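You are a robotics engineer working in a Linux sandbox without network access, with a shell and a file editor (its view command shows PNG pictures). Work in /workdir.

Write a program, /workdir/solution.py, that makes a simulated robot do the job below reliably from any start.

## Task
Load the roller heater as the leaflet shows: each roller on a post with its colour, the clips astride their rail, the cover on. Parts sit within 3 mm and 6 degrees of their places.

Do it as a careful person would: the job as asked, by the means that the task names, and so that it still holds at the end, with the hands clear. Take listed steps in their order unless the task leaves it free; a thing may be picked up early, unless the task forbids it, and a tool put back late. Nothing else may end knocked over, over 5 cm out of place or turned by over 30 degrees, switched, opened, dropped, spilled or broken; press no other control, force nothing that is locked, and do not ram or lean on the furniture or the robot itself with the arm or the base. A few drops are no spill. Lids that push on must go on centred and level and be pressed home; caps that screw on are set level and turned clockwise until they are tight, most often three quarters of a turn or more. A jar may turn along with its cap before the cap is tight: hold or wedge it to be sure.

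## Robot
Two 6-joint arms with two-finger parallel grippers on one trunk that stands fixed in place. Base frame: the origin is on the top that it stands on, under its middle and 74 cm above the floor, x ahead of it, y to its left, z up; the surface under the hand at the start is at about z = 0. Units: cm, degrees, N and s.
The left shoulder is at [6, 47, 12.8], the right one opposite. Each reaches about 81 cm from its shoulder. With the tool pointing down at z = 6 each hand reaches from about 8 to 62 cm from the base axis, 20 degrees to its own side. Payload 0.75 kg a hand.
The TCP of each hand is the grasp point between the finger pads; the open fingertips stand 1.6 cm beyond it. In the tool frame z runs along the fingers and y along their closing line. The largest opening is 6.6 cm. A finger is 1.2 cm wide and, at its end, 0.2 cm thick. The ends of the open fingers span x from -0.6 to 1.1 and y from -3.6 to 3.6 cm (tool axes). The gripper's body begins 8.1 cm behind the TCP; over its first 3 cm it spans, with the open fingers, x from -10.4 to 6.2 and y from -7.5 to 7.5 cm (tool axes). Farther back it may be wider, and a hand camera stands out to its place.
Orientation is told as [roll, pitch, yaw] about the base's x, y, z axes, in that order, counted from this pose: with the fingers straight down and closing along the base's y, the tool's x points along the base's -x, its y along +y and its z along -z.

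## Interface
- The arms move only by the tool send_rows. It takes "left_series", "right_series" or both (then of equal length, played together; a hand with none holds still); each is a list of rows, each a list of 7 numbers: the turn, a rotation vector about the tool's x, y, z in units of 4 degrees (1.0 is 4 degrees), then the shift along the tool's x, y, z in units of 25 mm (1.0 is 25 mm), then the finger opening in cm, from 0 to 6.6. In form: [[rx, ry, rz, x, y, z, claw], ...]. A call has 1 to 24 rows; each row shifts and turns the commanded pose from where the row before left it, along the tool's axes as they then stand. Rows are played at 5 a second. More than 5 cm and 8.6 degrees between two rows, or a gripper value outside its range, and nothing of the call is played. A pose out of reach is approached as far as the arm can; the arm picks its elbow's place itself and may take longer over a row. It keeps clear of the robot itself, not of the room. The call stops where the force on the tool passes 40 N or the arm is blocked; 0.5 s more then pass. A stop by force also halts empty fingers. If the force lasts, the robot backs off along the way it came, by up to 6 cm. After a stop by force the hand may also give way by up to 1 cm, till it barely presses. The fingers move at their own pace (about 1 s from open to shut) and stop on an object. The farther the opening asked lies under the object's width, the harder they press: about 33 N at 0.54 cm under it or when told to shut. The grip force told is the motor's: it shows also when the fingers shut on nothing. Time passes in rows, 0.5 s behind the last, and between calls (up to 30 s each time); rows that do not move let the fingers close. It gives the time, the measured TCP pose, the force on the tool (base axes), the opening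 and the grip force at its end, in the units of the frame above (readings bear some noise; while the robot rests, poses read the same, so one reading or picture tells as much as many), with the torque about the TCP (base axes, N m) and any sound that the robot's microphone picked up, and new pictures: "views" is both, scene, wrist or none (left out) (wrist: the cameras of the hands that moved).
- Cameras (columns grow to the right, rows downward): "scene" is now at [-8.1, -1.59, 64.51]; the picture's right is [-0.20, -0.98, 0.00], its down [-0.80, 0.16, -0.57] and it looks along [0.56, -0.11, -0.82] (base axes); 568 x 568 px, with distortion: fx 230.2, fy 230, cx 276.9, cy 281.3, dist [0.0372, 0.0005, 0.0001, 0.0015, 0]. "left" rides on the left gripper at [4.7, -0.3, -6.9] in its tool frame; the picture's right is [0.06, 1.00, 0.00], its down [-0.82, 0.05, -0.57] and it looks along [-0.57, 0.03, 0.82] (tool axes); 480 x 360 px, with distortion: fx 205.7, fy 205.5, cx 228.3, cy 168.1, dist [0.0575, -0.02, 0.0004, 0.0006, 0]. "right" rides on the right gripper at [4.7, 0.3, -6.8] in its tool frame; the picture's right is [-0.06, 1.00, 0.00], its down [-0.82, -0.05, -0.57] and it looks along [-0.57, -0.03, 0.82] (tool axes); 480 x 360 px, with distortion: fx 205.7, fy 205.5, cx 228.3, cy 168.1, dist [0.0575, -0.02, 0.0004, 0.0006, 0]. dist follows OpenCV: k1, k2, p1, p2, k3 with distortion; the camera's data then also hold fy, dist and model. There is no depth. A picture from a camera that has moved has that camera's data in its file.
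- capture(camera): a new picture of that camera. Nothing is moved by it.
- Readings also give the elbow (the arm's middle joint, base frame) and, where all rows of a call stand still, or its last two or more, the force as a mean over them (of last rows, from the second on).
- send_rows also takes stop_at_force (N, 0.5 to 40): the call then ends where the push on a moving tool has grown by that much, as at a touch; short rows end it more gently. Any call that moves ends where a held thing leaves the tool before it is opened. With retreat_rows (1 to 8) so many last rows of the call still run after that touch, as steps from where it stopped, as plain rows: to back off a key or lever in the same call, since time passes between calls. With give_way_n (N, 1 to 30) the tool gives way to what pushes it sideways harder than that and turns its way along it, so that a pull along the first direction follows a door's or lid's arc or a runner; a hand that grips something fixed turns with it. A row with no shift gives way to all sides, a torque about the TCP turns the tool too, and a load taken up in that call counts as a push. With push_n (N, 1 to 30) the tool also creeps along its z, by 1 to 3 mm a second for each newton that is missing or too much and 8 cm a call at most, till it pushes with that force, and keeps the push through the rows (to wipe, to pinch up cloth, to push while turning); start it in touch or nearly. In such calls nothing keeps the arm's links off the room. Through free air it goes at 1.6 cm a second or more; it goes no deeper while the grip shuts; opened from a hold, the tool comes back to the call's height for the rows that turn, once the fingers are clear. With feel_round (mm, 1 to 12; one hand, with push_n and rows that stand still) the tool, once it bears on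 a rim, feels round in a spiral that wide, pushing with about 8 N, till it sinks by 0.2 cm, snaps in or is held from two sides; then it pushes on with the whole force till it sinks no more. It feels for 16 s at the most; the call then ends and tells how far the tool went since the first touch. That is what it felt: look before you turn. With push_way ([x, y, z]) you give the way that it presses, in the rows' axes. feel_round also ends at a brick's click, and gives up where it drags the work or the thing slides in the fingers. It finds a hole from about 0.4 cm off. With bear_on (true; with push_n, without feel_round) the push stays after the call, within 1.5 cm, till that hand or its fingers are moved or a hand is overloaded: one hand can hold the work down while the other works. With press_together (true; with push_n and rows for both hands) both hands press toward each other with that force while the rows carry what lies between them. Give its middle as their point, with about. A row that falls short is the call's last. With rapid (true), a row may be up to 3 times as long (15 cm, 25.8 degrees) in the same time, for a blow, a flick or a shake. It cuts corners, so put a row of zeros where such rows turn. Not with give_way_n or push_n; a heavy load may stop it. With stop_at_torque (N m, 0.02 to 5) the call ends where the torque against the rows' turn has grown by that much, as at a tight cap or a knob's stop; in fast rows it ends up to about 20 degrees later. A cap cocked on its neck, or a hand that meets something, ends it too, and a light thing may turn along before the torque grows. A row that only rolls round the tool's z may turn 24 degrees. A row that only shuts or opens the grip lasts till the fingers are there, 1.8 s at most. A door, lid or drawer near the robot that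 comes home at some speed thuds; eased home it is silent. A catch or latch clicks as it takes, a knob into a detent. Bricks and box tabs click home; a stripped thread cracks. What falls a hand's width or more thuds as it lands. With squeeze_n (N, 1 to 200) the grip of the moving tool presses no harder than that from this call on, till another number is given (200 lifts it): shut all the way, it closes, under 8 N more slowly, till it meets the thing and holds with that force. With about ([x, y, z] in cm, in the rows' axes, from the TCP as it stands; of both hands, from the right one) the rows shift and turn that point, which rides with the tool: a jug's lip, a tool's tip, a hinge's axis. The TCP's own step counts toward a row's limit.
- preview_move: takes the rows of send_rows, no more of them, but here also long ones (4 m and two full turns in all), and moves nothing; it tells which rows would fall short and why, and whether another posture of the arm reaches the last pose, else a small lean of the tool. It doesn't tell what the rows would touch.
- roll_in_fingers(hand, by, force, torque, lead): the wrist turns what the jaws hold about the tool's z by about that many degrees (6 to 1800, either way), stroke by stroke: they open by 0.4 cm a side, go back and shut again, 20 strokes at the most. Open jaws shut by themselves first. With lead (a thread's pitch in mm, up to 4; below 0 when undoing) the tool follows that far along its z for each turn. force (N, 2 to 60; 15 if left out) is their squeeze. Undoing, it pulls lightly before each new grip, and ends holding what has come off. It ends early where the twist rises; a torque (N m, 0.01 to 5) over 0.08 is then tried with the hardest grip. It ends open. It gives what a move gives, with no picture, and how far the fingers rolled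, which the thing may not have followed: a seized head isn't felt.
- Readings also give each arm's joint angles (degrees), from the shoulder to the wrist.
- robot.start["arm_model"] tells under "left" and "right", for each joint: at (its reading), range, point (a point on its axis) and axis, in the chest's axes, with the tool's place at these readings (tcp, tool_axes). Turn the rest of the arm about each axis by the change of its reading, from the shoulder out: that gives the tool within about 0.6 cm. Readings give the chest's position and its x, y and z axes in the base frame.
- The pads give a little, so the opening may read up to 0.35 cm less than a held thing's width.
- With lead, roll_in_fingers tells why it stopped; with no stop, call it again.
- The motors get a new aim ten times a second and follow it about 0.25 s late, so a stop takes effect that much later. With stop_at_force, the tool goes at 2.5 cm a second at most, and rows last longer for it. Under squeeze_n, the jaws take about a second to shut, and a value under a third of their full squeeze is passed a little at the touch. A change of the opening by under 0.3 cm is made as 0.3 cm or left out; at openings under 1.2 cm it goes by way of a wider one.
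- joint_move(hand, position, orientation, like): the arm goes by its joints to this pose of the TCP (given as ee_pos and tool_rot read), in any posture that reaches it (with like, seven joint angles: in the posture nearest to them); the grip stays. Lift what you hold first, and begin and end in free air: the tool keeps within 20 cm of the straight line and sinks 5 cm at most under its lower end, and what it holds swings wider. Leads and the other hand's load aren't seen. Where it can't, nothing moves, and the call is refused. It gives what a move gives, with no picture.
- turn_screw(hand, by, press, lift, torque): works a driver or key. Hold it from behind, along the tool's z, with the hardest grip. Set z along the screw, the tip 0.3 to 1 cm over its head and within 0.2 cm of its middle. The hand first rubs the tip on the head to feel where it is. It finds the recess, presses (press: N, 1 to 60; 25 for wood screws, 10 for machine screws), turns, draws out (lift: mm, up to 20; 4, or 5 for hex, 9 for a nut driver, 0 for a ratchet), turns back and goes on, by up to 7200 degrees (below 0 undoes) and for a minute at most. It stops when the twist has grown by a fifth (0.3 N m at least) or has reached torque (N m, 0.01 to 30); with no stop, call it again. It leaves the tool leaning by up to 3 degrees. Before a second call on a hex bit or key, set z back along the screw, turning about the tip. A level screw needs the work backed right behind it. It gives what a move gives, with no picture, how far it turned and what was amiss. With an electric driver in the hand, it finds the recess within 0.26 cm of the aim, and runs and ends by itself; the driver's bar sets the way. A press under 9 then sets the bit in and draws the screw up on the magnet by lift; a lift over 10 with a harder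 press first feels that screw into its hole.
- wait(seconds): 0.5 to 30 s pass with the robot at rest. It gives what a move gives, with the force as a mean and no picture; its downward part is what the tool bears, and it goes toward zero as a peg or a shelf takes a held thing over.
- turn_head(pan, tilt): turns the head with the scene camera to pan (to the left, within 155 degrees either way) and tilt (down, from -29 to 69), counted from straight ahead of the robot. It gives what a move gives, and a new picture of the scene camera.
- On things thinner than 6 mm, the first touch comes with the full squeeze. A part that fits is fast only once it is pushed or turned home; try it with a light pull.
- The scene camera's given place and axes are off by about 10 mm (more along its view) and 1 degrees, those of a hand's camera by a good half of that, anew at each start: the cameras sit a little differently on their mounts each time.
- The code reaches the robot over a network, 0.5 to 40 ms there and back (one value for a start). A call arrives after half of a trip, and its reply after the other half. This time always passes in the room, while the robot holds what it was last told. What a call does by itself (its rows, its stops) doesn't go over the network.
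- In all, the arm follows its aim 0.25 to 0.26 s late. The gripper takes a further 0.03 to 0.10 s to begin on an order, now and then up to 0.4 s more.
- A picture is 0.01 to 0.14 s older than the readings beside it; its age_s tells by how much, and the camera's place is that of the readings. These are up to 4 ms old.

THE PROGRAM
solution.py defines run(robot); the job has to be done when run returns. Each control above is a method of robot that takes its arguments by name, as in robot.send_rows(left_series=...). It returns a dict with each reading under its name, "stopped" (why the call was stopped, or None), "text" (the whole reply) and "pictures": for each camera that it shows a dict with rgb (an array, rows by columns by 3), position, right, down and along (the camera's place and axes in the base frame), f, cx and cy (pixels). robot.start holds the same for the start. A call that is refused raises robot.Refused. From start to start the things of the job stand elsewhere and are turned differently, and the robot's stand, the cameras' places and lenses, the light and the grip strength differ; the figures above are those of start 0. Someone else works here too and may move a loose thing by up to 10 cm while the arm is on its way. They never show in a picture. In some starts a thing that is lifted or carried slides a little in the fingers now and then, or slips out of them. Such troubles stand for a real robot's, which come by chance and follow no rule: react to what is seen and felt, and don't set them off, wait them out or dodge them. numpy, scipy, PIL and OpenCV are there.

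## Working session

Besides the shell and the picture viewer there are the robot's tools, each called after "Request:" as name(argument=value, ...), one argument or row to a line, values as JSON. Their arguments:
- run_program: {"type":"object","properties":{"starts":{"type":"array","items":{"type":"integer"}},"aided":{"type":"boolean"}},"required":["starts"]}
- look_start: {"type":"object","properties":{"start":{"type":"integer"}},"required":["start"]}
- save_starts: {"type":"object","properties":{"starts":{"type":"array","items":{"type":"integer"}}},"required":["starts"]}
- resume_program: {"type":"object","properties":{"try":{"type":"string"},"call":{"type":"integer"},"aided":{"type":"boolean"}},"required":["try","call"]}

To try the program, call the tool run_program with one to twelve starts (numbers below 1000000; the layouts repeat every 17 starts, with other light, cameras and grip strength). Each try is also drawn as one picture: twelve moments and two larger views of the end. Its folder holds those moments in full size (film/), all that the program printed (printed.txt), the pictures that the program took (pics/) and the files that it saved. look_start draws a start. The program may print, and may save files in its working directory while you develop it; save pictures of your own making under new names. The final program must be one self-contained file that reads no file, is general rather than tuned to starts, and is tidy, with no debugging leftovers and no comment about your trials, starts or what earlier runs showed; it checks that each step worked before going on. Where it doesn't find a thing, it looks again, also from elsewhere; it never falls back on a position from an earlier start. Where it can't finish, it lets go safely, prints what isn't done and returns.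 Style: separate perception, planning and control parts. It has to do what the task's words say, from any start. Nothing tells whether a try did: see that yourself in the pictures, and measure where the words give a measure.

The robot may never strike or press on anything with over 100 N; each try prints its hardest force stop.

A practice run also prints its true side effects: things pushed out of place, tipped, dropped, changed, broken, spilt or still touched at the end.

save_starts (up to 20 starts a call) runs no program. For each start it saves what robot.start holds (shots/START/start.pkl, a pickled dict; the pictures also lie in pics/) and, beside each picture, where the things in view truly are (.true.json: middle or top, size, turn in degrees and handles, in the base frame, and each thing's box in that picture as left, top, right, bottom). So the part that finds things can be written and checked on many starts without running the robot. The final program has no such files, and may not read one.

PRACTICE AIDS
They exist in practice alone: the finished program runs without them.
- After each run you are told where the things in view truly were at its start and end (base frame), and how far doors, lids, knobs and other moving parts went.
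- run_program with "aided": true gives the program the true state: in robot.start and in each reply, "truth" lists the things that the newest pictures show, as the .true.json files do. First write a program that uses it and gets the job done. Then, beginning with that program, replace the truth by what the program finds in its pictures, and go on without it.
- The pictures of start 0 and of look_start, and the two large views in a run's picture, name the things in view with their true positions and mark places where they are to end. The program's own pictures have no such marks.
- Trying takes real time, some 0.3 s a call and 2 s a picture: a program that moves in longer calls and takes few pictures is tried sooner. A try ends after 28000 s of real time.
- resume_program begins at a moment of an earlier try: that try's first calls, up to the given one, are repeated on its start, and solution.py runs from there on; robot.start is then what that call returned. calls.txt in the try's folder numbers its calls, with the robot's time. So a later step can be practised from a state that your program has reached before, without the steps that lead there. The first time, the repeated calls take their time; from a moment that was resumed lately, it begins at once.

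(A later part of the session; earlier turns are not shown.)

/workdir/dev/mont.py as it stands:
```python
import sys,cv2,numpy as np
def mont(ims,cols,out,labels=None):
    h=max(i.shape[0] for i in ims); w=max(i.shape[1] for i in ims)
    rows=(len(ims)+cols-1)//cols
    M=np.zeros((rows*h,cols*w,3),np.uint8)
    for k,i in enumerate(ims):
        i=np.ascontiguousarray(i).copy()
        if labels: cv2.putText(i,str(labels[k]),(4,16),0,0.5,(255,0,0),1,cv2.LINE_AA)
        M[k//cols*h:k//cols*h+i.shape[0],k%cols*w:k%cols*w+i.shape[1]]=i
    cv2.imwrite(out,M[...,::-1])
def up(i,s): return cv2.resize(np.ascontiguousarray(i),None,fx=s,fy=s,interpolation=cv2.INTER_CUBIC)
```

```bash
cd /workdir && cat src/60_table.py src/70_plan.py src/80_arm.py
```

```text
# ---- What is known of the table ---------------------------------------------

MAST = [(0, 0, 0, 0, 0, 5.3, 5.0), (-2, 0, 0, 0, 0, 3.5, 70.0)]
CELLS = np.stack(np.meshgrid(np.arange(0, 60, 0.5), np.arange(-60, 60, 0.5), [0.0]), -1)[:, :, 0]


def prisms_of(blocks, place):
    """Rounded upright prisms: x, y, yaw, half x, half y, radius, top."""
    return [(*place[:2, 3], yaw_of(place), half_x, half_y, radius, place[2, 3] + top)
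            for half_x, half_y, radius, top in blocks]


def clearance(points, prisms):
    """How far each point lies outside the nearest prism."""
    gap = np.full(points.shape[:-1], 20.0)
    for x, y, yaw, half_x, half_y, radius, top in prisms:
        out = np.abs((points[..., :2] - (x, y)) @ turn(2, yaw)[:2, :2]) - (half_x, half_y)
        aside = np.hypot(*np.moveaxis(np.maximum(out, 0), -1, 0)) + np.minimum(out.max(-1), 0) - radius
        gap = np.minimum(gap, np.maximum(aside, points[..., 2] - top))
    return gap


class Part:
    def __init__(self, kind, place, doubt=0.0):
        self.kind, self.place, self.doubt = kind, place, doubt


class Hold:
    """A part in a hand. Its place is given in the tool's frame; origin is where it came from."""

    def __init__(self, kind, hand, grasp, origin):
        self.kind, self.hand, self.grasp, self.origin, self.place = kind, hand, grasp, origin, inverse(grasp.tool)

    @property
    def foot(self):
        return self.place[:3, 3]

    def tool_for(self, place):
        return place @ inverse(self.place)


class Table:
    """The heater, the slots that are loaded, the parts that are loose or in a hand, and where the table is bare."""

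    def __init__(self):
        self.heater, self.loaded, self.loose, self.hold = None, frozenset(), [], None
        self.bare = np.zeros(CELLS.shape[:2], bool)

    def seat(self, slot):
        return self.heater @ SLOTS[slot][1]

    def open_slots(self):
        """The empty slots of the leaflet's first unfinished step."""
        empty = [slot for slot in range(len(SLOTS)) if slot not in self.loaded]
        return [slot for slot in empty if SLOTS[slot][0] is SLOTS[empty[0]][0]]

    def missing(self):
        """The kinds of which fewer parts are known than are still needed."""
        needed = Counter(kind for slot, (kind, _) in enumerate(SLOTS) if slot not in self.loaded)
        return list(needed - Counter(part.kind for part in self.loose))

    def on_heater(self, place):
        return (np.abs(apply(inverse(self.heater), place[:3, 3])[:2]) < (13.5, 7.5)).all()

    def note(self, kind, fit):
        """Enter a part that was seen standing on the table."""
        seen = Part(kind, levelled(fit.pose), np.trace(fit.covariance[3:, 3:]))
        same = [part for part in self.loose if apart(part.place, seen.place) < 2.0]
        if not self.on_heater(seen.place) and all(part.doubt > seen.doubt for part in same):
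            self.loose = [part for part in self.loose if part not in same] + [seen]

    def blinds(self):
        """What may hide a part that is near the heater."""
        return [(heater_shape(self.loaded), self.heater)]

    def prisms(self, loaded=None, without=None):
        loaded = self.loaded if loaded is None else loaded
        prisms = [*MAST, *prisms_of([(13.5, 7.5, 0, DECK_TOP)], self.heater),
                  *prisms_of([(0.3, 6.1, 0, RAIL_TOP)], self.heater @ upright(RAIL_X, 0))]
        for slot, (kind, _) in enumerate(SLOTS):
            if slot in loaded:
                prisms += prisms_of(kind.blocks, self.seat(slot))
            elif kind.round:
                prisms += prisms_of([(0, 0, POST_RADIUS[kind.stuff], POST_TOP - DECK_TOP)], self.seat(slot))
        for part in self.loose:
            if part is not without:
                prisms += prisms_of(part.kind.blocks, part.place)
        return prisms


# =============================================================================
# Planning
# =============================================================================

CARRY = 13.5  # the height of a carried part's foot
FULLY_OPEN, PICK_MARGIN, RELEASE_MARGIN = 6.6, 1.8, 0.7
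RELAY_COST = 5.0
LOWEST_JOINTS, HIGHEST_JOINTS = np.array([-130, -90, 27, -60, 20, -160]), np.array([130, 62, 158, 60, 119, 160])

Move = namedtuple("Move", "cost hand part grasp pick_turn slot place")


def reaches(q):
    return ((q > LOWEST_JOINTS) & (q < HIGHEST_JOINTS)).all(-1)


def within_reach(model, tool, pivot):
    """The tool's pose, leant toward the shoulder about the pivot as far as the arm needs it."""
    axis = unit(np.cross(Z, shoulder(model.hand) - pivot))
    for angle in np.arange(0, 20, 0.5):
        leant = turned_about(tool, Rotation.from_rotvec(np.radians(angle) * axis).as_matrix(), pivot)
        if model.joints(leant)[2] > LOWEST_JOINTS[2]:
            break
    return leant


def swing(model, start, end):
    """Poses on an arc round the shoulder, turning the way that the wrist's range allows."""
    change, centre = model.joints(end) - model.joints(start), shoulder(model.hand)
    spin = change[0] - change[5]
    rest = to_twist(inverse(start) @ upright(0, 0, 0, -spin) @ end)[:3]
    a, b = ([np.hypot(x, y), np.arctan2(y, x), z] for x, y, z in (T[:3, 3] - centre for T in (start, end)))
    span = np.linalg.norm(np.subtract(b, a) * [1, max(a[0], b[0]), 1])
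    count = int(max(span / 3.0, (abs(spin) + np.degrees(np.linalg.norm(rest))) / 7.0)) + 1
    poses = []
    for t in np.arange(1, count + 1) / count:
        radius, bearing, z = a + t * np.subtract(b, a)
        R = turn(2, t * spin) @ start[:3, :3] @ Rotation.from_rotvec(t * rest).as_matrix()
        poses.append(pose(R, centre + [radius * np.cos(bearing), radius * np.sin(bearing), z]))
    return poses


def carried(tools, points):
    """Points of the tool's frame, for a stack of tool poses."""
    return points @ np.swapaxes(tools[..., :3, :3], -1, -2) + tools[..., None, :3, 3]


def share_in_sight(model, tools, points):
    """The share of the points that the camera sees beside the fingers, for a stack of tool poses."""
    seen = (points - carried(tools, model.mount[None, :3, 3])) @ tools[..., :3, :3]
    ahead, aside = -seen[..., 0] / seen[..., 2], np.abs(seen[..., 1]) / seen[..., 2]
    return ((ahead > -0.05) & (ahead < 0.4) & (aside < 0.9)).mean(-1)


def site_costs(models, kind, place, prisms, margin, landmarks=None):
    """The cost of holding a part at a place, by hand, grasp and turn; infinite where it can't be done."""
    tools = place @ kind.turns @ np.array([[grasp.tool] for grasp in kind.grasps])
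    points = carried(tools, np.array([[hand_points(grasp.width + margin)] for grasp in kind.grasps]))
    near = [p for p in prisms if np.hypot(*(p[:2] - place[:2, 3])) < 22 + np.hypot(*p[3:5])]
    gap = clearance(points, near).min(-1)
    outreach = (points[..., 0] - 0.5 * points[..., 2]).max(-1)  # the leaflet leans at the back of the table
    common = np.where(gap > -0.3, 2 * np.exp(-gap / 0.5), np.inf) + 0.5 * np.maximum(outreach - 47, 0)
    entry = 1.0 if landmarks is None else kind.entry
    costs = []
    for hand in HANDS:
        low, entering, carrying = (models[hand].joints(shifted(tools, rise * Z))
                                   for rise in (0, entry + 1, CARRY - place[2, 3]))
        cost = common + 2 * ramp(carrying[..., 2], 45, 11) ** 2 + 2 * ramp(entering[..., 2], 45, 22) ** 2
        cost += (low[..., 5] / 160) ** 2 + ramp(carrying[..., 4], 112, 120) + 50 * (carrying[..., 4] > 122)
        if landmarks is not None:
            for rise in (entry + 1, CARRY - place[2, 3]):
                cost += 1.5 * np.exp(-8 * share_in_sight(models[hand], shifted(tools, rise * Z), landmarks))
        costs.append(np.where(reaches(low) & reaches(entering), cost, np.inf))
    return np.array(costs) + [[grasp.cost] for grasp in kind.grasps]


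def pick_costs(models, table, part):
    if isinstance(part, Hold):
        return np.array([[[0 if hand == part.hand and grasp is part.grasp else np.inf] for grasp in part.kind.grasps]
                         for hand in HANDS])
    return site_costs(models, part.kind, part.place, table.prisms(without=part), PICK_MARGIN)


def seat_costs(models, table, slot, loaded=None):
    kind, landmarks = SLOTS[slot][0], apply(table.heater, heater_shape(table.loaded).points[::3])
    costs = site_costs(models, kind, table.seat(slot), table.prisms(loaded), RELEASE_MARGIN, landmarks)
    return costs + [[np.inf if grasp.makeshift else 0] for grasp in kind.grasps]


def best_move(part, picks, puts, slot, place):
    total = picks.min(2) + puts.min(2)
    best = hand, grasp = np.unravel_index(total.argmin(), total.shape)
    pick_turn, put_turn = (part.kind.turns[costs[best].argmin()] for costs in (picks, puts))
    return Move(total[best], HANDS[hand], part, part.kind.grasps[grasp], pick_turn, slot, place @ put_turn)


def bare_places(table, part):
    """Places between the arms where the part can stand clear of everything else."""
    kind, prisms, places = part.kind, table.prisms(without=part), []
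    half_x, half_y, radius, _ = kind.blocks[0]
    outline = np.array(list(itertools.product(np.linspace(-1, 1, 7), np.linspace(-1, 1, 7), [0])))
    outline = outline * [half_x + radius + 0.7, half_y + radius + 0.7, 0]
    for x, y, yaw in itertools.product(np.arange(12, 48, 2.0), np.arange(-24, 25, 2.0),
                                       (0,) if kind.round else (0, 45, 90, 135)):
        place = upright(x, y, 0, yaw)
        points = apply(place, outline)
        cells = np.clip(((points[:, :2] - CELLS[0, 0, :2]) / 0.5).round().astype(int), 0,
                        np.array(CELLS.shape[1::-1]) - 1)
        if table.bare[cells[:, 1], cells[:, 0]].mean() > 0.97 and clearance(points, prisms).min() > 1.0:
            places.append(place)
    return places


def best_stopover(models, table, part, picks, seats):
    """The best move to a place from which the other hand can take the part to its seat."""
    def stretch(place):
        return max(np.linalg.norm(shoulder(hand)[:2] - place[:2, 3]) for hand in HANDS)

    moves = []
    for place in sorted(bare_places(table, part), key=stretch)[:24]:
        there = site_costs(models, part.kind, place, table.prisms(without=part), PICK_MARGIN)
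        move = best_move(part, picks, there, None, place)
        moves.append(move._replace(cost=move.cost + (there.min(2) + seats.min(2)).min() + RELAY_COST))
    return min(moves, key=lambda move: move.cost, default=None)


def plan_move(models, table):
    """The next move, or None. The slot that the others would hem in most goes first."""
    slots = table.open_slots()
    slot = max(slots, key=lambda k: seat_costs(models, table, k, table.loaded | set(slots) - {k}).min())
    parts = [table.hold] if table.hold else [part for part in table.loose if part.kind is SLOTS[slot][0]]
    picks, seats = [pick_costs(models, table, part) for part in parts], seat_costs(models, table, slot)
    moves = [best_move(part, costs, seats, slot, SLOTS[slot][1]) for part, costs in zip(parts, picks)]
    if parts and min(move.cost for move in moves) > RELAY_COST + seats.min() + min(costs.min() for costs in picks):
        easiest = np.argmin([costs.min() for costs in picks])
        moves.append(best_stopover(models, table, parts[easiest], picks[easiest], seats))
    return min((move for move in moves if move and np.isfinite(move.cost)), key=lambda move: move.cost, default=None)


def vantages(model, aim, heights, pitches, ahead=0.33):
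    """Tool poses that the arm reaches and from which its camera sees the point, with their joint angles."""
    tools = []
    for yaw, pitch, height in itertools.product(range(0, 360, 15), pitches, heights):
        tool = tool_pose((0, 0, height), yaw, pitch)
        eye, ray = apply(tool, model.mount[:3, 3]), tool[:3, :3] @ [-ahead, 0, 1]
        tools.append(shifted(tool, aim - eye - ray * (aim[2] - eye[2]) / ray[2]))
    tools = np.array(tools)
    q, points = model.joints(tools), carried(tools, hand_points(FULLY_OPEN))
    clear = (clearance(points, MAST).min(-1) > 3) & ((points[..., 0] - 0.5 * points[..., 2]).max(-1) < 46)
    good = reaches(q) & (q[:, 2] > 36) & (np.abs(q[:, 5]) < 110) & clear
    return tools[good], q[good]


def calibration_poses(model, heater, count):
    """Views of the heater in postures that differ as much as they can."""
    found = [vantages(model, apply(heater, (x, 0, DECK_TOP)), (17, 23), (-8, 4, 16, 28), 0.4) for x in (-5, 0, 5)]
    tools, q = (np.concatenate(column) for column in zip(*found))
    spaced = q * [1, 1, 1, 2, 1, 0.5]
    gaps, chosen = -np.linalg.norm(spaced - spaced.mean(0), axis=1), []
    for _ in range(min(count, len(tools))):
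        chosen.append(gaps.argmax())
        gaps = np.linalg.norm(spaced[:, None] - spaced[chosen], axis=2).min(1)
    return [tools[k] for k in chosen[:1] + sorted(chosen[1:], key=lambda k: q[k, 5])]


def survey_pose(model, aim, height):
    tools, q = vantages(model, aim, (height,), (0, 10, 20, 30))
    strain = (q[:, 5] / 90) ** 2 + ramp(q[:, 2], 60, 30) + (1 + tools[:, 2, 2]) * 10
    return tools[strain.argmin()] if len(tools) else None


# =============================================================================
# Control
# =============================================================================

FIRM, SQUEEZE = 26.0, 28.0  # the hardest push and the grip, in newtons


class Setback(Exception):
    """A step did not work; the job takes stock before it goes on."""


def waypoints(start, end):
    """Poses from start to end, each within one row's limits of the one before."""
    change = to_twist(inverse(start) @ end)
    count = int(max(np.degrees(np.linalg.norm(change[:3])) / 8.2, np.linalg.norm(change[3:]) / 4.5)) + 1
    return [start @ from_twist(change * (k + 1) / count) for k in range(count)]


def row(start, end, opening):
    step = to_twist(inverse(start) @ end)
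    return np.r_[np.degrees(step[:3]) / 4, step[3:] / 2.5, opening].tolist()


class Arm:
    """Brings one hand to true poses, learning on the way by how much each joint trails its command.

    The bias corrects the sag and the friction that are expected, and is learnt in free air. What
    the joints trail beyond it in contact is strain. The part of the strain that pushes straight
    down builds up; the rest fades, so that the hand follows a guide.
    """

    GAIN = np.array([0.7, 0.9, 0.7, 0.7, 0.7, 0.7])
    COMPLIANCE = 1 / np.array([80, 250, 250, 45, 45, 10])

    def __init__(self, robot, hand):
        self.robot, self.hand, self.opening = robot, hand, FULLY_OPEN
        reading = read_tool_pose(robot.start, hand)
        self.model = HandModel(hand, inverse(reading) @ read_camera_pose(robot.start["pictures"][hand]))
        self.read(robot.start)
        self.goal, self.heading, self.bias, self.strain = self.tool, np.zeros(6), np.zeros((2, 6)), np.zeros(6)
        self.command = forward_kinematics(hand, self.q + self.trail())
        self.drags, self.loads = [5.0], [0.0]

    @property
    def tool(self):
        return self.model.tool(self.q)

    @property
    def load(self):
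        """What bears the hand up, beyond the friction that the readings show on the way down."""
        return self.force[2] - np.median(self.drags[-9:])

    def read(self, reply):
        self.q = inverse_kinematics(self.hand, read_tool_pose(reply, self.hand))
        self.width, self.force = reply[self.hand + "_gripper_width"], np.array(reply[self.hand + "_wrist_force"])

    def trail(self):
        """By how much the joints trail through weight and friction."""
        reach = np.linalg.norm(self.goal[:2, 3] - shoulder(self.hand)[:2])
        sag, friction = self.bias + [[0, 0.3 - 0.033 * reach, -0.55, 0, -0.2, 0],
                                     [0.12, 0.42 + 0.014 * reach, 0.5, 0.1, 0.24, 0.15]]
        return sag + self.heading * friction

    def learn(self, lag):
        self.bias = self.bias + lag / 2 * [np.ones(6), self.heading]

    def play(self, commands, **options):
        """Send commanded poses as rows."""
        path = [self.command]
        for command in commands:
            path += waypoints(path[-1], command)
        for first in range(0, len(path) - 1, 24):
            piece = path[first:first + 25]
            rows = [row(start, end, self.opening) for start, end in zip(piece, piece[1:])]
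            reply = self.robot.send_rows(**{self.hand + "_series": rows}, **options)
            self.command = piece[-1]
            self.read(reply)
            if reply["stopped"] or "out of reach" in reply["text"]:
                self.resume_from(reply)
        astray = to_twist(inverse(self.command) @ read_tool_pose(reply, self.hand))
        if np.linalg.norm(astray[:3]) > np.radians(12) or np.linalg.norm(astray[3:]) > 7:
            self.resume_from(reply)
        return reply

    def resume_from(self, reply):
        self.command, self.goal = read_tool_pose(reply, self.hand), self.tool
        self.bias, self.strain, self.loads = np.zeros((2, 6)), np.zeros(6), [0.0]
        raise Setback(f"the {self.hand} arm stopped short: {reply['stopped'] or 'out of reach'}")

    def follow(self, goals, point):
        """Move through true poses, leaning about that point of the tool where reach is short. Returns the lag."""
        commands, wanted = [], self.q
        for goal in goals:
            self.goal = within_reach(self.model, goal, apply(goal, point))
            last, wanted = wanted, self.model.joints(self.goal)
            self.heading = np.clip(self.heading + 8 * (wanted - last), -1, 1)
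            commands.append(forward_kinematics(self.hand, wanted + self.trail() + self.strain))
        self.play(commands)
        return self.GAIN * (wanted - self.q)

    def miss(self, goal, point):
        """The shift that would bring that point of the tool to where the goal has it."""
        return apply(goal, point) - apply(self.tool, point)

    def travel(self, goal, point=np.zeros(3)):
        """Swing over to a pose that is clear of everything."""
        self.bias = np.zeros((2, 6))
        poses = swing(self.model, self.goal, within_reach(self.model, goal, apply(goal, point)))
        self.learn(0.5 * self.follow(poses, point))

    def lower(self, goal, point, within=0.15):
        """Come down on the goal through free air. Tells whether the hand got there."""
        for _ in range(16):
            height = -self.miss(goal, point)[2]
            if height < within:
                return True
            step = min(height, max(0.7, 0.55 * (height - 0.5)))
            lag = self.follow([shifted(goal, (height - step) * Z)], point)
            if self.load > 6:
                break
            self.learn(lag)
            if height + self.miss(goal, point)[2] > 0.45:
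                self.drags.append(self.force[2])
        return False

    def press(self, goal, point, force):
        """Go down toward the goal along a guide, until it takes that force. Returns the height left."""
        lever = np.array([apply(self.model.tool(self.q + step) - self.tool, point)[2] for step in np.eye(6)])
        give = self.COMPLIANCE * lever / (self.COMPLIANCE @ lever ** 2)
        for _ in range(25):
            height = -self.miss(goal, point)[2]
            if height < 0.12 or self.loads[-1] > force or np.linalg.norm(self.force) > 34:
                break
            step = min(height, np.interp(self.loads[-1], (2, 7), (0.7, 0.35)))
            lag = self.follow([shifted(goal, (height - step) * Z)], point)
            push = give * (lever @ self.strain)
            self.strain = push + 0.7 * (self.strain - push) + lag
            self.loads.append(self.load)
        return -self.miss(goal, point)[2]

    def relax(self):
        """Stop pressing, and stay where the hand has got to."""
        self.goal, self.heading, self.strain, self.loads = self.tool, np.zeros(6), np.zeros(6), [0.0]
        self.follow([self.goal], np.zeros(3))

    def rise(self, height, point=np.zeros(3)):
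        """Go straight up until that point of the tool is at the height."""
        start = self.goal
        for _ in range(3):
            low = apply(self.tool, point)[2]
            if low > height - 0.5:
                return
            heights = np.linspace(low, height, int((height - low) / 1.2) + 2)[1:] - apply(start, point)[2]
            self.learn(self.follow([shifted(start, rise * Z) for rise in heights], point))

    def set_fingers(self, opening):
        self.opening = min(opening, FULLY_OPEN)
        self.play([self.command] * 2, squeeze_n=SQUEEZE)

    def picture(self):
        return self.play([self.command], views="wrist")["pictures"][self.hand]

    def look(self):
        picture = self.picture()
        return self.model.view(picture, self.q, self.width)
```

```bash
cd /workdir && cat dev/trace.py dev/t.sh dev/build.sh dev/replay.py dev/mkresume.py dev/show.py dev/raw.py dev/tr.py dev/bias.py; ls dev tmp runs
```

```text
# ---- dev tracing (not part of the final file) ----
import pickle as _pk, traceback as _tb, time as _time
_OUT = []
_CALLS = []
def _log(*a): _OUT.append('%4d ' % len(_CALLS) + ' '.join(str(x) for x in a))
def _r(v, n=2): return '[' + ' '.join('%.*f' % (n, x) for x in np.ravel(v)) + ']'
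def _tw(T): x = to_twist(T); return _r(np.degrees(x[:3]), 1) + _r(x[3:])
class _Proxy:
    def __init__(s, r): s._r = r; s.start = r.start; s.Refused = r.Refused; s.last = r.start; s.truth = r.start.get('truth')
    def __getattr__(s, name):
        def call(**kw):
            try: rep = getattr(s._r, name)(**kw)
            except s.Refused as e:
                _log('REFUSED', name, e); _CALLS.append((name, kw, str(e))); raise
            _CALLS.append((name, kw, _strip(rep))); s.last = rep
            if rep.get('pictures') and rep.get('truth'): s.truth = rep['truth']
            if rep.get('stopped'): _log('STOPPED', rep['stopped'])
            return rep
        return call
def _strip(rep):
    out = {k: v for k, v in rep.items() if k not in ('arm_model',)}
    out['pictures'] = {c: {k: v for k, v in p.items() if k != 'rgb'} for c, p in (rep.get('pictures') or {}).items()}
    return out
def _wrap(owner, name, after=None, before=None):
    f = owner[name] if isinstance(owner, dict) else getattr(owner, name, None)
    if f is None: return
    def g(*a, **k):
        if before: before(*a, **k)
        out = f(*a, **k)
        if after: after(out, *a, **k)
        return out
    if isinstance(owner, dict): owner[name] = g
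    else: setattr(owner, name, g)
_FITS = []
def _fitlog(what, fit, guess):
    if fit is None: return _log('   ', what, 'NONE')
    _FITS.append((len(_CALLS), what, fit)) if globals().get('_KEEP') else None
    _log('   ', what, '%d/%d' % (fit.support, fit.expected), 's%.2f' % getattr(fit, 'score', 0), 'at', _r(fit.pose[:3, 3]), 'yaw %.1f tilt %.1f' % (yaw_of(fit.pose), tilt_of(fit.pose)),
         'd', _tw(inverse(guess) @ fit.pose) if guess is not None else '', 'sd', _r(np.sqrt(np.diag(fit.covariance)[3:])))
_depth = [0]
def _nested(name, label):
    f = globals()[name]
    def g(*a, **k):
        _depth[0] += 1
        try: out = f(*a, **k)
        finally: _depth[0] -= 1
        if not _depth[0]: label(out, *a, **k)
        return out
    globals()[name] = g
_nested('fit_part', lambda o, v, kind, guess, *a, **k: _fitlog('fit ' + kind.name, o, guess))
_nested('find_part', lambda o, v, kind, guess, *a, **k: _fitlog('find ' + kind.name, o, guess))
_nested('find_seated', lambda o, v, kind, guess, *a, **k: _fitlog('fit ' + kind.name, o, guess))
_nested('fit_heater', lambda o, v, l, guess, *a, **k: _fitlog('fit heater', o, guess))
_nested('find_heater', lambda o, v, l, near=None, *a, **k: _fitlog('find heater', o, near))
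_nested('find_standing', lambda o, v, kind: [_fitlog('standing ' + kind.name, f, None) for f in o])
_G = globals()
_wrap(_G, 'calibrate', lambda o, m, *a: _log('CALIB', _r(o[1], 1), [_r(x.offsets, 1) for x in m.values()]))
_wrap(_G, 'plan_move', lambda m, *a, **k: _log('PLAN', m and (m.hand, m.part.kind.name, _r(m.part.place[:3, 3], 1), 'grasp', [g is m.grasp for g in m.part.kind.grasps].index(True), 'slot', m.slot, _r(m.place[:3, 3], 1), 'cost %.1f' % m.cost)))
_wrap(Arm, 'follow', lambda o, s, goals, point: _log('      go', s.hand[0], _r(apply(s.tool, point)), 'miss', _r(np.degrees(to_twist(s.goal @ inverse(s.tool))[:3]), 1), _r(s.miss(s.goal, point)), 'b%.1f' % (s.bias[0, 1] + s.heading[1] * s.bias[1, 1]), 'st', _r(s.strain[:5], 1) if s.strain.any() else '', 'F', _r(s.force, 0), 'w', s.width))
_wrap(Arm, 'lower', lambda o, s, goal, point, *a, **k: o or _log('    lowered', o, 'miss', _r(s.miss(goal, point))))
_wrap(Job, 'sight_seated', lambda o, s, arm, m: _log('  SITS', m.slot, o is not None and _tw(o)))
_wrap(Arm, 'press', lambda o, s, goal, point, f: _log('    pressed to %.0f N, left %.2f' % (f, o), 'miss', _r(s.miss(goal, point)[:2]), 'load %.0f' % s.loads[-1]))
_wrap(Arm, 'set_fingers', lambda o, s, op, **k: _log('    fingers', op, '->', s.width))
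_wrap(Setback, '__init__', lambda o, s, m='': _log('SETBACK', m))
for _n in ('pick', 'enter', 'stand', 'survey', 'park', 'locate_heater', 'recover', 'inspect', 'check_seated'):
    _wrap(Job, _n, before=lambda *a, _n=_n, **k: _log(' ', _n.upper()))
def print(*a): _log("PRINT", *a) if not str(a[0]).startswith("calls") else __builtins__["print"](*a) if isinstance(__builtins__, dict) else __builtins__.print(*a)
def _restore(job):
    import base64, zlib
    st = _pk.loads(zlib.decompress(base64.b64decode(_STATE)))
    for h, a in job.arms.items():
        for k, v in st[h].items(): setattr(a, k, v)
        for k, v in st[h + 'm'].items(): setattr(a.model, k, v)
    t = job.table; t.heater, t.loaded, t.bare = st['heater'], st['loaded'], st['bare']
    t.loose = [Part(KINDS[k], p, d) for k, p, d in st['loose']]
    if st['hold']:
        k, h, g, o, p = st['hold']; t.hold = Hold(KINDS[k], h, KINDS[k].grasps[g], o); t.hold.place = p
    job.out, job.calibrated = st['out'], True
    HandModel.fit_mount = lambda *a: True
def _prestart(robot):
    if '_STATE' in _G:
        robot.start = dict(robot.start); robot.start['pictures'] = {h: dict(right=X, down=Y, along=Z, position=0 * X) for h in HANDS}
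        _wrap(Job, '__init__', lambda o, s, *a: _restore(s))
_run = run
def run(robot):
    p = _Proxy(robot); t0 = _time.process_time(); _prestart(p)
    try: _run(p)
    except Exception:
        _log(_tb.format_exc()); print(_tb.format_exc()[-600:])
    finally:
        _log('END t', p.last.get('time_s'), 'cpu %.0f' % (_time.process_time() - t0))
        if not globals().get('_KEEP'):
            open('trace.txt', 'w').write('\n'.join(_OUT) + '\n')
            _pk.dump((_strip(robot.start) | {'arm_model': None}, _CALLS), open('calls.pkl', 'wb'))
            print('calls', len(_CALLS), '|', ' | '.join(l.strip()[:90] for l in _OUT if 'SETBACK' in l)[-700:])
#!/bin/bash
# t.sh run from to
awk -v a=${2:-0} -v b=${3:-99999} '$1>=a && $1<=b' /workdir/runs/$1/trace.txt | sed 's/  */ /g; s/ sd \[.*//; s/-0\.0\([] ]\)/0\1/g; s/ 0\.\([0-9]\)/ .\1/g; s/\[0\./[./g; s/-0\./-./g' | cut -c1-150
#!/bin/bash
cd /workdir; cat src/*.py > solution.py; [ "$1" = final ] || cat dev/trace.py >> solution.py; python3 -c "exec(open('solution.py').read())" && wc -l solution.py
"""replay a run offline: R=Replay(run); R.go() runs the current sources against the logged replies"""
import pickle,glob,numpy as np,cv2,os
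class End(BaseException): pass
def calls(run):
    start,C=pickle.load(open(f'/workdir/runs/{run}/calls.pkl','rb')); return start,C
import functools
@functools.lru_cache(None)
def numbers(run):
    have=sorted({int(os.path.basename(f).split('_')[0]) for f in glob.glob(f'/workdir/runs/{run}/pics/*.png')})
    ks=[k+1 for k,(n,kw,r) in enumerate(calls(run)[1]) if not isinstance(r,str) and r['pictures']]
    return dict(zip(ks[::-1],have[::-1]))
def withpics(run,k,rep):
    k=numbers(run).get(k,0)
    if not k and not glob.glob(f'/workdir/runs/{run}/pics/000_*.png'): return rep
    rep=dict(rep); rep['pictures']={c:{**p,'rgb':np.ascontiguousarray(cv2.imread(f'/workdir/runs/{run}/pics/{k:03d}_{c}.png')[...,::-1])} for c,p in rep['pictures'].items()}; return rep
class Fake:
    class Refused(Exception): pass
    def __init__(s,run,upto=None):
        s.run=run; st,s.C=calls(run); s.start=withpics(run,0,st); s.k=0; s.upto=upto or len(s.C)
    def __getattr__(s,name):
        def call(**kw):
            if s.k>=s.upto: raise End
            n,k,rep=s.C[s.k]; s.k+=1
            if n!=name: print('diverged at',s.k); raise End
            if isinstance(rep,str): raise s.Refused(rep)
            return withpics(s.run,s.k,rep)
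        return call
def replay(run,upto=None,patch=None):
    """runs the run's own solution.py; returns its globals (with _FITS and JOB)"""
    G={'_KEEP':True}; exec(compile(open(f'/workdir/runs/{run}/solution.py').read(),'sol','exec'),G)
    G['_wrap'](G['Job'],'__init__',lambda o,s,*a: G.__setitem__('JOB',s))
    G['_VIEWS']={}
    G['_wrap'](G['Arm'],'look',lambda o,s: G['_VIEWS'].__setitem__(len(G['_CALLS']),(o,s.tool,s.width,s.hand)))
    if patch: patch(G)
    try: G['run'](Fake(run,upto))
    except End: pass
    return G
"""mkresume.py run call: build a solution.py that carries the job's state at the last step boundary up to that call"""
import sys,os,pickle,base64,zlib,copy; sys.path.insert(0,'/workdir/dev')
import replay, numpy as np
run,upto=sys.argv[1],int(sys.argv[2]); f=f'/workdir/tmp/state_{run}_{upto}.pkl'
if not os.path.exists(f):
    S={}
    def patch(G):
        def snap(job,*a):
            t=job.table; K=G['KINDS']; st=dict(k=len(G['_CALLS']),heater=t.heater,loaded=t.loaded,bare=t.bare,out=job.out,loose=[(K.index(p.kind),p.place,p.doubt) for p in t.loose],
                hold=t.hold and (K.index(t.hold.kind),t.hold.hand,[g is t.hold.grasp for g in t.hold.kind.grasps].index(True),t.hold.origin,t.hold.place))
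            for h,a in job.arms.items():
                st[h]={k:getattr(a,k) for k in('command','goal','heading','opening')}; st[h+'m']={k:v for k,v in vars(a.model).items()}
                if not hasattr(a,'strain'):
                    T=G['read_tool_pose'](a.robot.start,h); st[h]['command']=G['forward_kinematics'](h,G['inverse_kinematics'](h,T)+[0,-1,-.6,0,0,0])@G['inverse'](T)@a.command
            S['s']=copy.deepcopy(st)
        G['_wrap'](G['Job'],'advance',before=snap)
    replay.replay(run,upto,patch); pickle.dump(S['s'],open(f,'wb'))
st=pickle.load(open(f,'rb')); os.system('/workdir/dev/build.sh')
open('/workdir/solution.py','a').write('_STATE = %r\n'%base64.b64encode(zlib.compress(pickle.dumps(st))).decode()); print('resume at call',st['k'],'loaded',sorted(st['loaded']))
"""show.py run call [call...]: draw the fits made on these calls' pictures"""
import sys; sys.path.insert(0,'/workdir/dev')
import load, replay
from load import mont,np
run=sys.argv[1]; ks=list(map(int,sys.argv[2:])); G=replay.replay(run,max(ks)); load.Fit=G['Fit']; ims=[];lab=[]
for k in ks:
    fs=[f for c,w,f in G['_FITS'] if c==k]
    if fs: 
        b=fs[0].view.blind.copy(); ims.append(load.drawfit(fs,2 if len(ks)<5 else 1.33))
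    elif k in G['_VIEWS']: ims.append(load.drawfit(G['_VIEWS'][k][0],2 if len(ks)<5 else 1.33))
    else: continue
    lab.append(k)
mont(ims,2 if len(ks)<5 else 3,'/workdir/tmp/a.png',lab)
"""raw.py run scale call...: the raw pictures of these calls, turned upright; optional crop via env CROP=x0,y0,x1,y1"""
import sys,os; sys.path.insert(0,'/workdir/dev')
import replay, numpy as np, cv2
from mont import mont
run=sys.argv[1]; s=float(sys.argv[2]); ks=list(map(int,sys.argv[3:])); st,C=replay.calls(run); ims=[]
for k in ks:
    for c,p in replay.withpics(run,k,C[k-1][2])['pictures'].items():
        im=p['rgb'] if c=='scene' else p['rgb'][::-1,::-1]
        if os.environ.get('CROP'): a=list(map(int,os.environ['CROP'].split(','))); im=im[a[1]:a[3],a[0]:a[2]]
        ims.append(cv2.resize((255*(im/255)**.8).astype(np.uint8),None,fx=s,fy=s,interpolation=cv2.INTER_CUBIC))
mont(ims,max(1,min(len(ims),1950//ims[0].shape[1])),'/workdir/tmp/a.png',ks)
"""tr.py run call...: truth relative to the heater"""
import sys; sys.path.insert(0,'/workdir/dev')
import replay, numpy as np
run=sys.argv[1]; st,C=replay.calls(run)
for k in map(int,sys.argv[2:]):
    while isinstance(C[k-1][2],str) or not C[k-1][2].get('pictures'): k-=1
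    T=C[k-1][2]['truth']; T=T['things'] if isinstance(T,dict) else T
    print('call',k)
    for t in T: print('  ',{a:b for a,b in t.items() if a not in('box','boxes')})
"""bias.py run...: error of part fits relative to the heater fit of the same picture (or to the calibrated frame), against the truth"""
import sys; sys.path.insert(0,'/workdir/dev')
import replay, numpy as np, pickle, os
NAME={'large purple roller':'large roller','medium pink roller':'medium roller','small green roller':'small roller','clip':'roller clip','cover':'clear roller cover'}
def collect(run):
    G=replay.replay(run); st,C=replay.calls(run); out=[]
    for k,w,f in G['_FITS']:
        if 'heater' in w or not w.startswith('fit'): continue
        h=[g for c,x,g in G['_FITS'] if c==k and 'heater' in x]
        T=C[k-1][2].get('truth'); 
        if not h or not T: continue
        T=T['things'] if isinstance(T,dict) else T; name=NAME[w.split(' ',1)[1]]
        H=[t for t in T if t['name']=='roller heater']
        if not H: continue
        h=h[0]; Ht=G['upright'](*H[0]['centre'][:2],0,H[0]['yaw']); half=[t for t in T if t['name']==name]
        if not half: continue
        mid=G['apply'](f.pose,[0,0,half[0]['size'][2]/2]); rel=mid-h.pose[:3,3]
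        t=min(half,key=lambda t:np.linalg.norm(t['centre']-Ht[:3,3]-rel)); e=rel-(t['centre']-Ht[:3,3])
        a=f.pose[:3,3]-f.view.eye; a[2]=0; a/=np.linalg.norm(a); b=np.cross([0,0,1],a)
        out.append((run,k,name,mid[2],e@a,e@b,e[2],t['tilt'],G['tilt_of'](f.pose),f.share))
    return out
if __name__=='__main__':
    for run in sys.argv[1:]:
        o=collect(run)
        for n in NAME.values():
            d=np.array([x[3:] for x in o if x[2]==n and x[-1]>.7])
            if len(d): print(run,n,len(d),'ahead/side/z mean',d[:,1:4].mean(0).round(2),'sd',d[:,1:4].std(0).round(2))
dev:
bias.py
build.sh
cam.py
e7.py
e8.py
fit0.py
joints.py
load.py
mkresume.py
mont.py
plot.py
raw.py
replay.py
show.py
t.sh
tr.py
trace.py
xlib.py

runs:
002_start1
003_start0
004_start15
005_start1
006_start0
006_start13
006_start2
006_start4
006_start7
006_start9
007_start3
007_start5
007_start6
008_start3
009_start7
010_start7
011_start7
012_start7
013_start7
014_start7
015_start17
015_start18
015_start22
015_start30

tmp:
a.png
a1.py
a2.py
b.png
ba.pkl
ba.py
c1.py
c2.py
clip.py
cov.py
f1.py
f2.py
f3.py
f4.py
fing.pkl
fing.py
fing2.py
hid.pkl
j1.py
j2.py
j3.py
j4.py
j5.py
j_011_start7.pkl
j_012_start7.pkl
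joints_012_start7.pkl
joints_013_start7.pkl
k.py
k2.py
mont0.png
mont1.png
mont2.png
o1
o2
p1.py
p2.py
p3.py
roll.py
src_v1
src_v2
state_012_start7_388.pkl
state_012_start7_631.pkl
t1.py
t2.py
t3.py
v1.py
v2.py
v3.py
v4.py
v5.py
```

```bash
cd /workdir && dev/t.sh 015_start17 490 760 | grep -v ' go ' | head -150; cat dev/load.py
```

```text
 496 pressed to 26 N, left .06 miss [-.01 -.05] load 12
 501 pressed to 18 N, left .66 miss [-.01 -.14] load 26
 503 fingers 2.26 -> 2.24
 504 CHECK_SEATED
 505 fit heater 127/132 s0.00 at [23.80 -9.72 -.11] yaw 86.6 tilt .1 d [.1 0 .0][-.03 -.00 -.11]
 505 fit clip 108/123 s0.89 at [28.88 .44 5.05] yaw -93.9 tilt 1.4 d [1.4 .0 -.5][-.05 -.04 .16]
 505 SITS 10 [1.4 .0 -.5][-.05 -.04 .16]
 505 PLAN ('right', 'clip', '[30.3 -40.1 .2]', 'grasp', 0, 'slot', 11, '[10.4 -1.5 5.0]', 'cost 2.9')
 505 PICK
 507 find clip 135/152 s0.90 at [30.41 -39.98 .25] yaw 20.5 tilt .2 d [.1 .1 -1.9][.14 .09 .02]
 514 find clip 99/122 s0.92 at [30.46 -40.03 .56] yaw 20.3 tilt .2 d [.2 .0 -.2][.02 -.07 .32]
 518 fingers .0 -> 1.67
 519 STOPPED stopped in row 2 (right hand): the force on the tool passed its limit at 40 N (the readings are from after the stop); the commanded pose 
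 519 SETBACK the right arm stopped short: stopped in row 2 (right hand): the force on the tool passed its limit at 40 N (the readings are from after t
 519 PRINT the right arm stopped short: stopped in row 2 (right hand): the force on the tool passed its limit at 40 N (the readings are from after the
 519 RECOVER
 520 PLAN ('right', 'clip', '[.3 .0 4.2]', 'grasp', 0, 'slot', 11, '[10.4 -1.5 5.0]', 'cost 2.0')
 520 ENTER
 522 fit clip 68/88 s0.93 at [26.16 .70 14.20] yaw 86.3 tilt .7 d [1.1 .0 -.1][-.01 .01 .15]
 522 fit heater 104/114 s0.00 at [23.86 -9.69 -.01] yaw 86.5 tilt .2 d [.0 .2 -.1][.03 -.06 -.01]
 527 fit clip 62/83 s0.92 at [26.01 .62 8.52] yaw 86.3 tilt 1.0 d [-1.0 -.3 -.1][.02 -.02 .07]
 527 fit heater 73/95 s0.00 at [23.93 -9.66 -.05] yaw 86.7 tilt .2 d [-.1 .1 .1][.04 -.07 -.05]
 538 pressed to 26 N, left .05 miss [-.02 -.04] load 17
 541 pressed to 26 N, left -.02 miss [-.03 .03] load 15
 543 pressed to 23 N, left .79 miss [-.00 -.04] load 26
 545 fingers 2.26 -> 2.24
 546 CHECK_SEATED
 547 fit heater 136/154 s0.00 at [23.90 -9.72 .04] yaw 86.7 tilt .3 d [.0 .3 .0][-.06 .02 .04]
 547 fit clip 96/124 s0.83 at [25.98 .58 5.24] yaw 86.7 tilt 1.9 d [1.5 .9 .0][-.02 .02 .26]
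 547 SITS 11 [1.5 .9 .0][-.02 .02 .26]
 553 fingers .0 -> 1.6
 553 pressed to 26 N, left -.39 miss [-.16 .04] load 0
 564 STOPPED stopped in row 1 (right hand): the force on the tool passed its limit at 40 N (the readings are from after the stop); the commanded pose 
 564 SETBACK the right arm stopped short: stopped in row 1 (right hand): the force on the tool passed its limit at 40 N (the readings are from after t
 564 PRINT the right arm stopped short: stopped in row 1 (right hand): the force on the tool passed its limit at 40 N (the readings are from after the
 564 RECOVER
 565 fingers 2.26 -> 2.24
 566 CHECK_SEATED
 567 fit heater 134/161 s0.00 at [23.87 -9.69 -.01] yaw 86.8 tilt .2 d [.0 .2 .0][.02 .04 -.01]
 567 fit clip 114/146 s0.85 at [25.92 .61 5.17] yaw 87.1 tilt 1.9 d [1.5 1.0 .3][-.02 .03 .21]
 567 SITS 11 [1.5 1.0 .3][-.02 .03 .21]
 567 PLAN ('right', 'clip', '[27.0 -54.2 -.1]', 'grasp', 4, 'slot', None, '[12.0 4.0 .0]', 'cost 7.1')
 567 PICK
 570 find clip 174/198 s0.95 at [26.51 -51.85 .36] yaw 89.4 tilt .2 d [.2 -.1 1.4][2.37 .57 .49]
 570 SETBACK a clip has moved
 570 PRINT a clip has moved
 570 RECOVER
 570 PLAN ('right', 'clip', '[26.5 -51.9 .4]', 'grasp', 0, 'slot', 12, '[10.4 1.5 5.0]', 'cost 2.0')
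 570 PICK
 572 find clip 127/150 s0.82 at [26.66 -51.83 .31] yaw 91.7 tilt .2 d [-.1 -.1 2.3][.02 -.15 -.05]
 579 find clip 108/134 s0.91 at [26.67 -51.87 .57] yaw 89.5 tilt .2 d [0 .2 -2.2][-.04 -.01 .26]
 583 fingers .0 -> 1.63
 584 ENTER
 587 fit clip 46/61 s0.82 at [23.01 1.00 15.11] yaw -92.6 tilt 2.0 d [.3 -.1 .5][.01 -.02 .15]
 587 fit heater 145/172 s0.00 at [23.86 -9.73 -.02] yaw 86.7 tilt .1 d [-.1 -.1 -.1][-.04 .01 -.02]
 592 fit clip 54/69 s0.75 at [23.00 .66 8.61] yaw -91.9 tilt .6 d [.5 .1 1.4][-.03 .03 .00]
 592 fit heater 102/122 s0.00 at [23.85 -9.68 -.05] yaw 86.6 tilt .1 d [.0 -.1 -.1][.06 .01 -.05]
 601 pressed to 26 N, left .06 miss [-.03 -.08] load 14
 607 pressed to 26 N, left -.26 miss [-.01 -.07] load 11
 611 pressed to 22 N, left .69 miss [-.00 -.11] load 28
 613 fingers 2.26 -> 2.24
 614 CHECK_SEATED
 615 fit heater 129/143 s0.00 at [23.87 -9.71 -.06] yaw 86.9 tilt .1 d [-.1 .0 .4][-.03 -.02 -.06]
 615 fit clip 73/97 s0.70 at [23.01 .82 4.88] yaw -94.4 tilt .6 d [-.2 -.6 -1.4][-.07 .09 -.05]
 615 SITS 12 [-.2 -.6 -1.4][-.07 .09 -.05]
 615 PLAN ('right', 'clip', '[26.6 -52.1 .1]', 'grasp', 0, 'slot', 13, '[10.4 4.5 5.0]', 'cost 1.1')
 615 PICK
 618 find clip NONE
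 618 standing clip 94/134 s0.65 at [26.75 -45.63 .11] yaw 90.0 tilt .2 d
 618 SETBACK a clip is not where it was
 618 PRINT a clip is not where it was
 618 RECOVER
 618 PLAN ('right', 'clip', '[26.7 -45.6 .1]', 'grasp', 0, 'slot', 13, '[10.4 4.5 5.0]', 'cost 1.1')
 618 PICK
 620 find clip 133/152 s0.80 at [26.71 -45.81 .32] yaw 90.6 tilt .1 d [.1 0 .6][-.18 .04 .22]
 627 find clip 103/129 s0.91 at [26.72 -45.83 .57] yaw 89.4 tilt .3 d [0 .3 -1.2][-.02 -.01 .25]
 631 fingers .0 -> 1.6
 632 ENTER
 634 fit clip 46/51 s0.58 at [19.89 1.27 14.89] yaw -92.1 tilt 1.8 d [-.5 .1 .8][.01 -.07 .14]
 634 fit heater 122/131 s0.00 at [23.88 -9.70 -.03] yaw 86.9 tilt .1 d [-.1 0 -.1][.00 -.01 -.03]
 640 fit clip 61/69 s0.62 at [20.00 .90 8.34] yaw -93.8 tilt .7 d [0 -.8 -.6][.01 -.02 .08]
 640 fit heater 87/94 s0.00 at [23.87 -9.66 -.08] yaw 86.9 tilt .1 d [.1 .0 .0][.04 .01 -.08]
 650 pressed to 26 N, left -.09 miss [-.11 -.01] load 9
 654 pressed to 26 N, left .04 miss [-.01 -.03] load 14
 657 pressed to 21 N, left .81 miss [-.00 -.02] load 22
 659 fingers 2.26 -> 2.24
 660 CHECK_SEATED
 661 fit heater 112/116 s0.00 at [23.86 -9.70 -.07] yaw 86.9 tilt .1 d [0 .0 0][-.04 .00 -.07]
 661 fit clip 82/90 s0.78 at [19.92 .97 5.22] yaw -93.5 tilt .6 d [.5 -.3 -.4][-.04 -.01 .31]
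 661 SITS 13 [.5 -.3 -.4][-.04 -.01 .31]
 667 fingers .0 -> 1.71
 667 pressed to 26 N, left -.20 miss [-.06 -.00] load 0
 680 pressed to 26 N, left .55 miss [-.05 -.09] load 29
 682 fingers 2.26 -> 2.24
 683 CHECK_SEATED
 684 fit heater 119/121 s0.00 at [23.87 -9.69 -.04] yaw 87.0 tilt .0 d [0 .0 .1][.01 -.00 -.04]
 684 fit clip 82/90 s0.77 at [19.91 .97 5.24] yaw -93.7 tilt .3 d [.3 0 -.6][-.03 -.01 .29]
 684 SITS 13 [.3 0 -.6][-.03 -.01 .29]
 690 fingers .0 -> 1.75
 690 pressed to 26 N, left -.10 miss [-.01 .00] load 0
 702 STOPPED stopped in row 1 (right hand): the force on the tool passed its limit at 40 N (the readings are from after the stop); the commanded pose 
 702 SETBACK the right arm stopped short: stopped in row 1 (right hand): the force on the tool passed its limit at 40 N (the readings are from after t
 702 PRINT the right arm stopped short: stopped in row 1 (right hand): the force on the tool passed its limit at 40 N (the readings are from after the
 702 RECOVER
 703 fingers 2.26 -> 2.24
 704 CHECK_SEATED
 705 fit heater 111/116 s0.00 at [23.87 -9.73 -.07] yaw 86.9 tilt .1 d [0 .0 0][-.04 -.01 -.07]
 705 fit clip 90/94 s0.78 at [19.90 .95 5.18] yaw -93.0 tilt .2 d [0 -.2 .1][-.04 -.03 .26]
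 705 SITS 13 [0 -.2 .1][-.04 -.03 .26]
 705 PLAN ('right', 'cover', '[42.8 -42.4 .8]', 'grasp', 0, 'slot', 14, '[.0 .0 4.3]', 'cost 1.3')
 705 PICK
 707 find cover 143/222 s0.88 at [43.22 -42.92 .55] yaw 89.4 tilt .5 d [.3 .4 -.7][-.56 -.42 -.21]
 712 find cover 150/214 s0.86 at [43.27 -42.90 .55] yaw 89.3 tilt .4 d [.4 .2 0][.03 -.05 .00]
 717 fingers .0 -> 1.56
 718 ENTER
 720 fit cover 120/150 s0.84 at [24.00 -9.45 14.36] yaw 87.1 tilt 1.2 d [.0 .2 .3][-.05 .00 .06]
 720 fit heater 80/95 s0.00 at [23.97 -9.72 -.06] yaw 86.8 tilt .2 d [-.2 .0 -.2][.01 -.10 -.06]
 726 fit cover 88/126 s0.81 at [24.03 -9.34 6.06] yaw 87.1 tilt 2.2 d [-.1 -2.3 .3][.35 -.00 .06]
 726 fit heater 54/54 s0.00 at [23.97 -9.67 -.03] yaw 86.8 tilt .1 d [-.1 .0 .0][.05 .01 -.03]
 728 fit cover 127/151 s0.85 at [24.08 -9.53 8.34] yaw 86.7 tilt 1.0 d [.1 2.3 -.4][-.35 -.00 -.05]
 728 fit heater 60/60 s0.00 at [23.96 -9.69 -.02] yaw 86.8 tilt .1 d [-.1 .1 .0][-.02 .01 -.02]
 732 fit cover 107/126 s0.84 at [23.93 -9.67 5.95] yaw 86.8 tilt .2 d [.0 -.1 0][.01 .01 -.00]
 732 fit heater 54/55 s0.00 at [23.95 -9.66 -.04] yaw 86.8 tilt .1 d [-.1 .0 .0][.03 .01 -.04]
 735 pressed to 7 N, left .01 miss [-.08 -.06] load -1
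 735 pressed to 26 N, left -.24 miss [-.08 -.06] load -1
 736 pressed to 7 N, left .72 miss [-.04 -.08] load 11
 738 fingers 2.26 -> 2.24
 739 CHECK_SEATED
 740 fit heater NONE
 740 find heater NONE
 740 SETBACK the heater is not where it was
 740 PRINT the heater is not where it was
 740 RECOVER
 740 LOCATE_HEATER
 740 PARK
 742 find heater NONE
 743 find heater NONE
 744 find heater NONE
 745 find heater NONE
 745 SETBACK the heater is not to be seen
 745 PRINT the heater is not to be seen
 745 RECOVER
 745 LOCATE_HEATER
 746 find heater NONE
 747 find heater NONE
 748 find heater NONE
 749 find heater NONE
 749 SETBACK the heater is not to be seen
 749 PRINT the heater is not to be seen
 749 RECOVER
"""exec all source parts into one namespace"""
import glob, pickle, json, time, sys, numpy as np
for _f in sorted(glob.glob('/workdir/src/*.py')): exec(compile(open(_f).read(),_f,'exec'),globals())
from mont import *
np.set_printoptions(precision=3,suppress=True,linewidth=200)
def log(run): return pickle.load(open(f'/workdir/runs/{run}/log.pkl','rb'))
def shot(s): return pickle.load(open(f'/workdir/shots/{s}/start.pkl','rb'))
def truth(s): return json.load(open(f'/workdir/shots/{s}/pics/000_scene.true.json'))['things']
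def drawfit(fits,s=2,flip=True,gamma=.75,blind=True):
    fits=fits if isinstance(fits,(list,tuple)) else [fits]
    v=fits[0].view if isinstance(fits[0],Fit) else fits[0]; im=255*(v.rgb/255)**gamma
    if blind: im=im*(1-.3*v.blind[...,None])+.3*v.blind[...,None]*np.array([0,0,255])
    im=cv2.resize(im.astype(np.uint8),None,fx=s,fy=s,interpolation=cv2.INTER_CUBIC)
    for f in fits:
        if not isinstance(f,Fit): continue
        i,px,o=f.visible_edges(); m=dict(zip(f.index,f.misses()[0]))
        for k,p in zip(i,px):
            c=(255,255,0) if k not in m else (0,255,0) if abs(m[k])<1 else (255,0,0)
            cv2.circle(im,tuple((((p+.5)*s-.5)*16).astype(int)),18,c,-1,cv2.LINE_AA,4)
    return np.ascontiguousarray(im[::-1,::-1]) if flip else im
def crop(im,c,r):
    c=np.array(c).astype(int); return cv2.copyMakeBorder(im,r,r,r,r,0)[max(c[1],0):max(c[1],0)+2*r,max(c[0],0):max(c[0],0)+2*r]
def bundle(build,G,obs,fixed=(),reaches=(6,5,4,3,3,2.5,2.5,2.5),damp=30.):
    """obs: list of [view,pose,doubt,extra]; build(G,extra)->shape"""
    names=[k for k in G if k not in fixed]; T0=[o[1] for o in obs]; G0=dict(G)
    for R in reaches:
        A=np.eye(len(names))*damp;b=damp*np.array([G[k]-G0[k] for k in names]); keep=[];rs=[]; cache={}
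        for o,t0 in zip(obs,T0):
            v,T,D,ex=o
            if ex not in cache: cache[ex]=[build(G,ex)]+[build({**G,k:G[k]+1e-5},ex) for k in names]
            f=Fit.__new__(Fit); f.view=v; f.shape=cache[ex][0]; f.pose=T; f.others=(); f.find_edges(R); r,J=f.misses(); Jg=[]
            for s in cache[ex][1:]: f.shape=s; Jg.append((f.misses()[0]-r)/1e-5)
            Jg=np.array(Jg).T; W=1/(1+(r/(R/4))**2)/.5**2; P=np.linalg.inv(D)
            Hi=np.linalg.inv(J.T@(J*W[:,None])+P); gp=J.T@(W*r)+P@to_twist(inverse(t0)@T); Xm=J.T@(Jg*W[:,None])
            A+=Jg.T@(Jg*W[:,None])-Xm.T@Hi@Xm; b+=Jg.T@(W*r)-Xm.T@Hi@gp; keep.append((Hi,Xm,gp)); rs.append(np.median(np.abs(r)))
        d=-np.linalg.solve(A,b)
        for k,e in zip(names,d): G[k]+=e
        for o,(Hi,Xm,gp) in zip(obs,keep): o[1]=o[1]@from_twist(-Hi@(gp+Xm@d))
    print('res',np.array(rs).round(2)); print({k:round(float(x),3) for k,x in G.items()}); print('sd',dict(zip(names,np.sqrt(np.diag(np.linalg.inv(A))).round(3).tolist())))
    return G
def darkblind(v,thr=60):
    m=(cv2.GaussianBlur(v.rgb.max(2),(0,0),1)<thr).astype(np.uint8); m=cv2.morphologyEx(m,cv2.MORPH_OPEN,np.ones((7,7)))
    n,l,st,_=cv2.connectedComponentsWithStats(m); m=np.isin(l,[k for k in range(1,n) if st[k,4]>6000])
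    v.blind[cv2.dilate(m.astype(np.uint8),np.ones((7,7)))>0]=1; return v
def rawview(r,h,d=(3,.8)): p=r['pictures'][h]; return View(p,read_camera_pose(p),spread(*d))
def zoom(f,size=300,pad=.75):
    im=drawfit(f,4,flip=False); px=(f.view.project(apply(f.pose,f.shape.points))+.5)*4; c=(px.min(0)+px.max(0))/2; r=int(min(700,np.ptp(px,axis=0).max()*pad))
    return np.ascontiguousarray(cv2.resize(crop(im,np.clip(c,0,[im.shape[1]-1,im.shape[0]-1]),r),(size,size),interpolation=cv2.INTER_AREA)[::-1,::-1])
```

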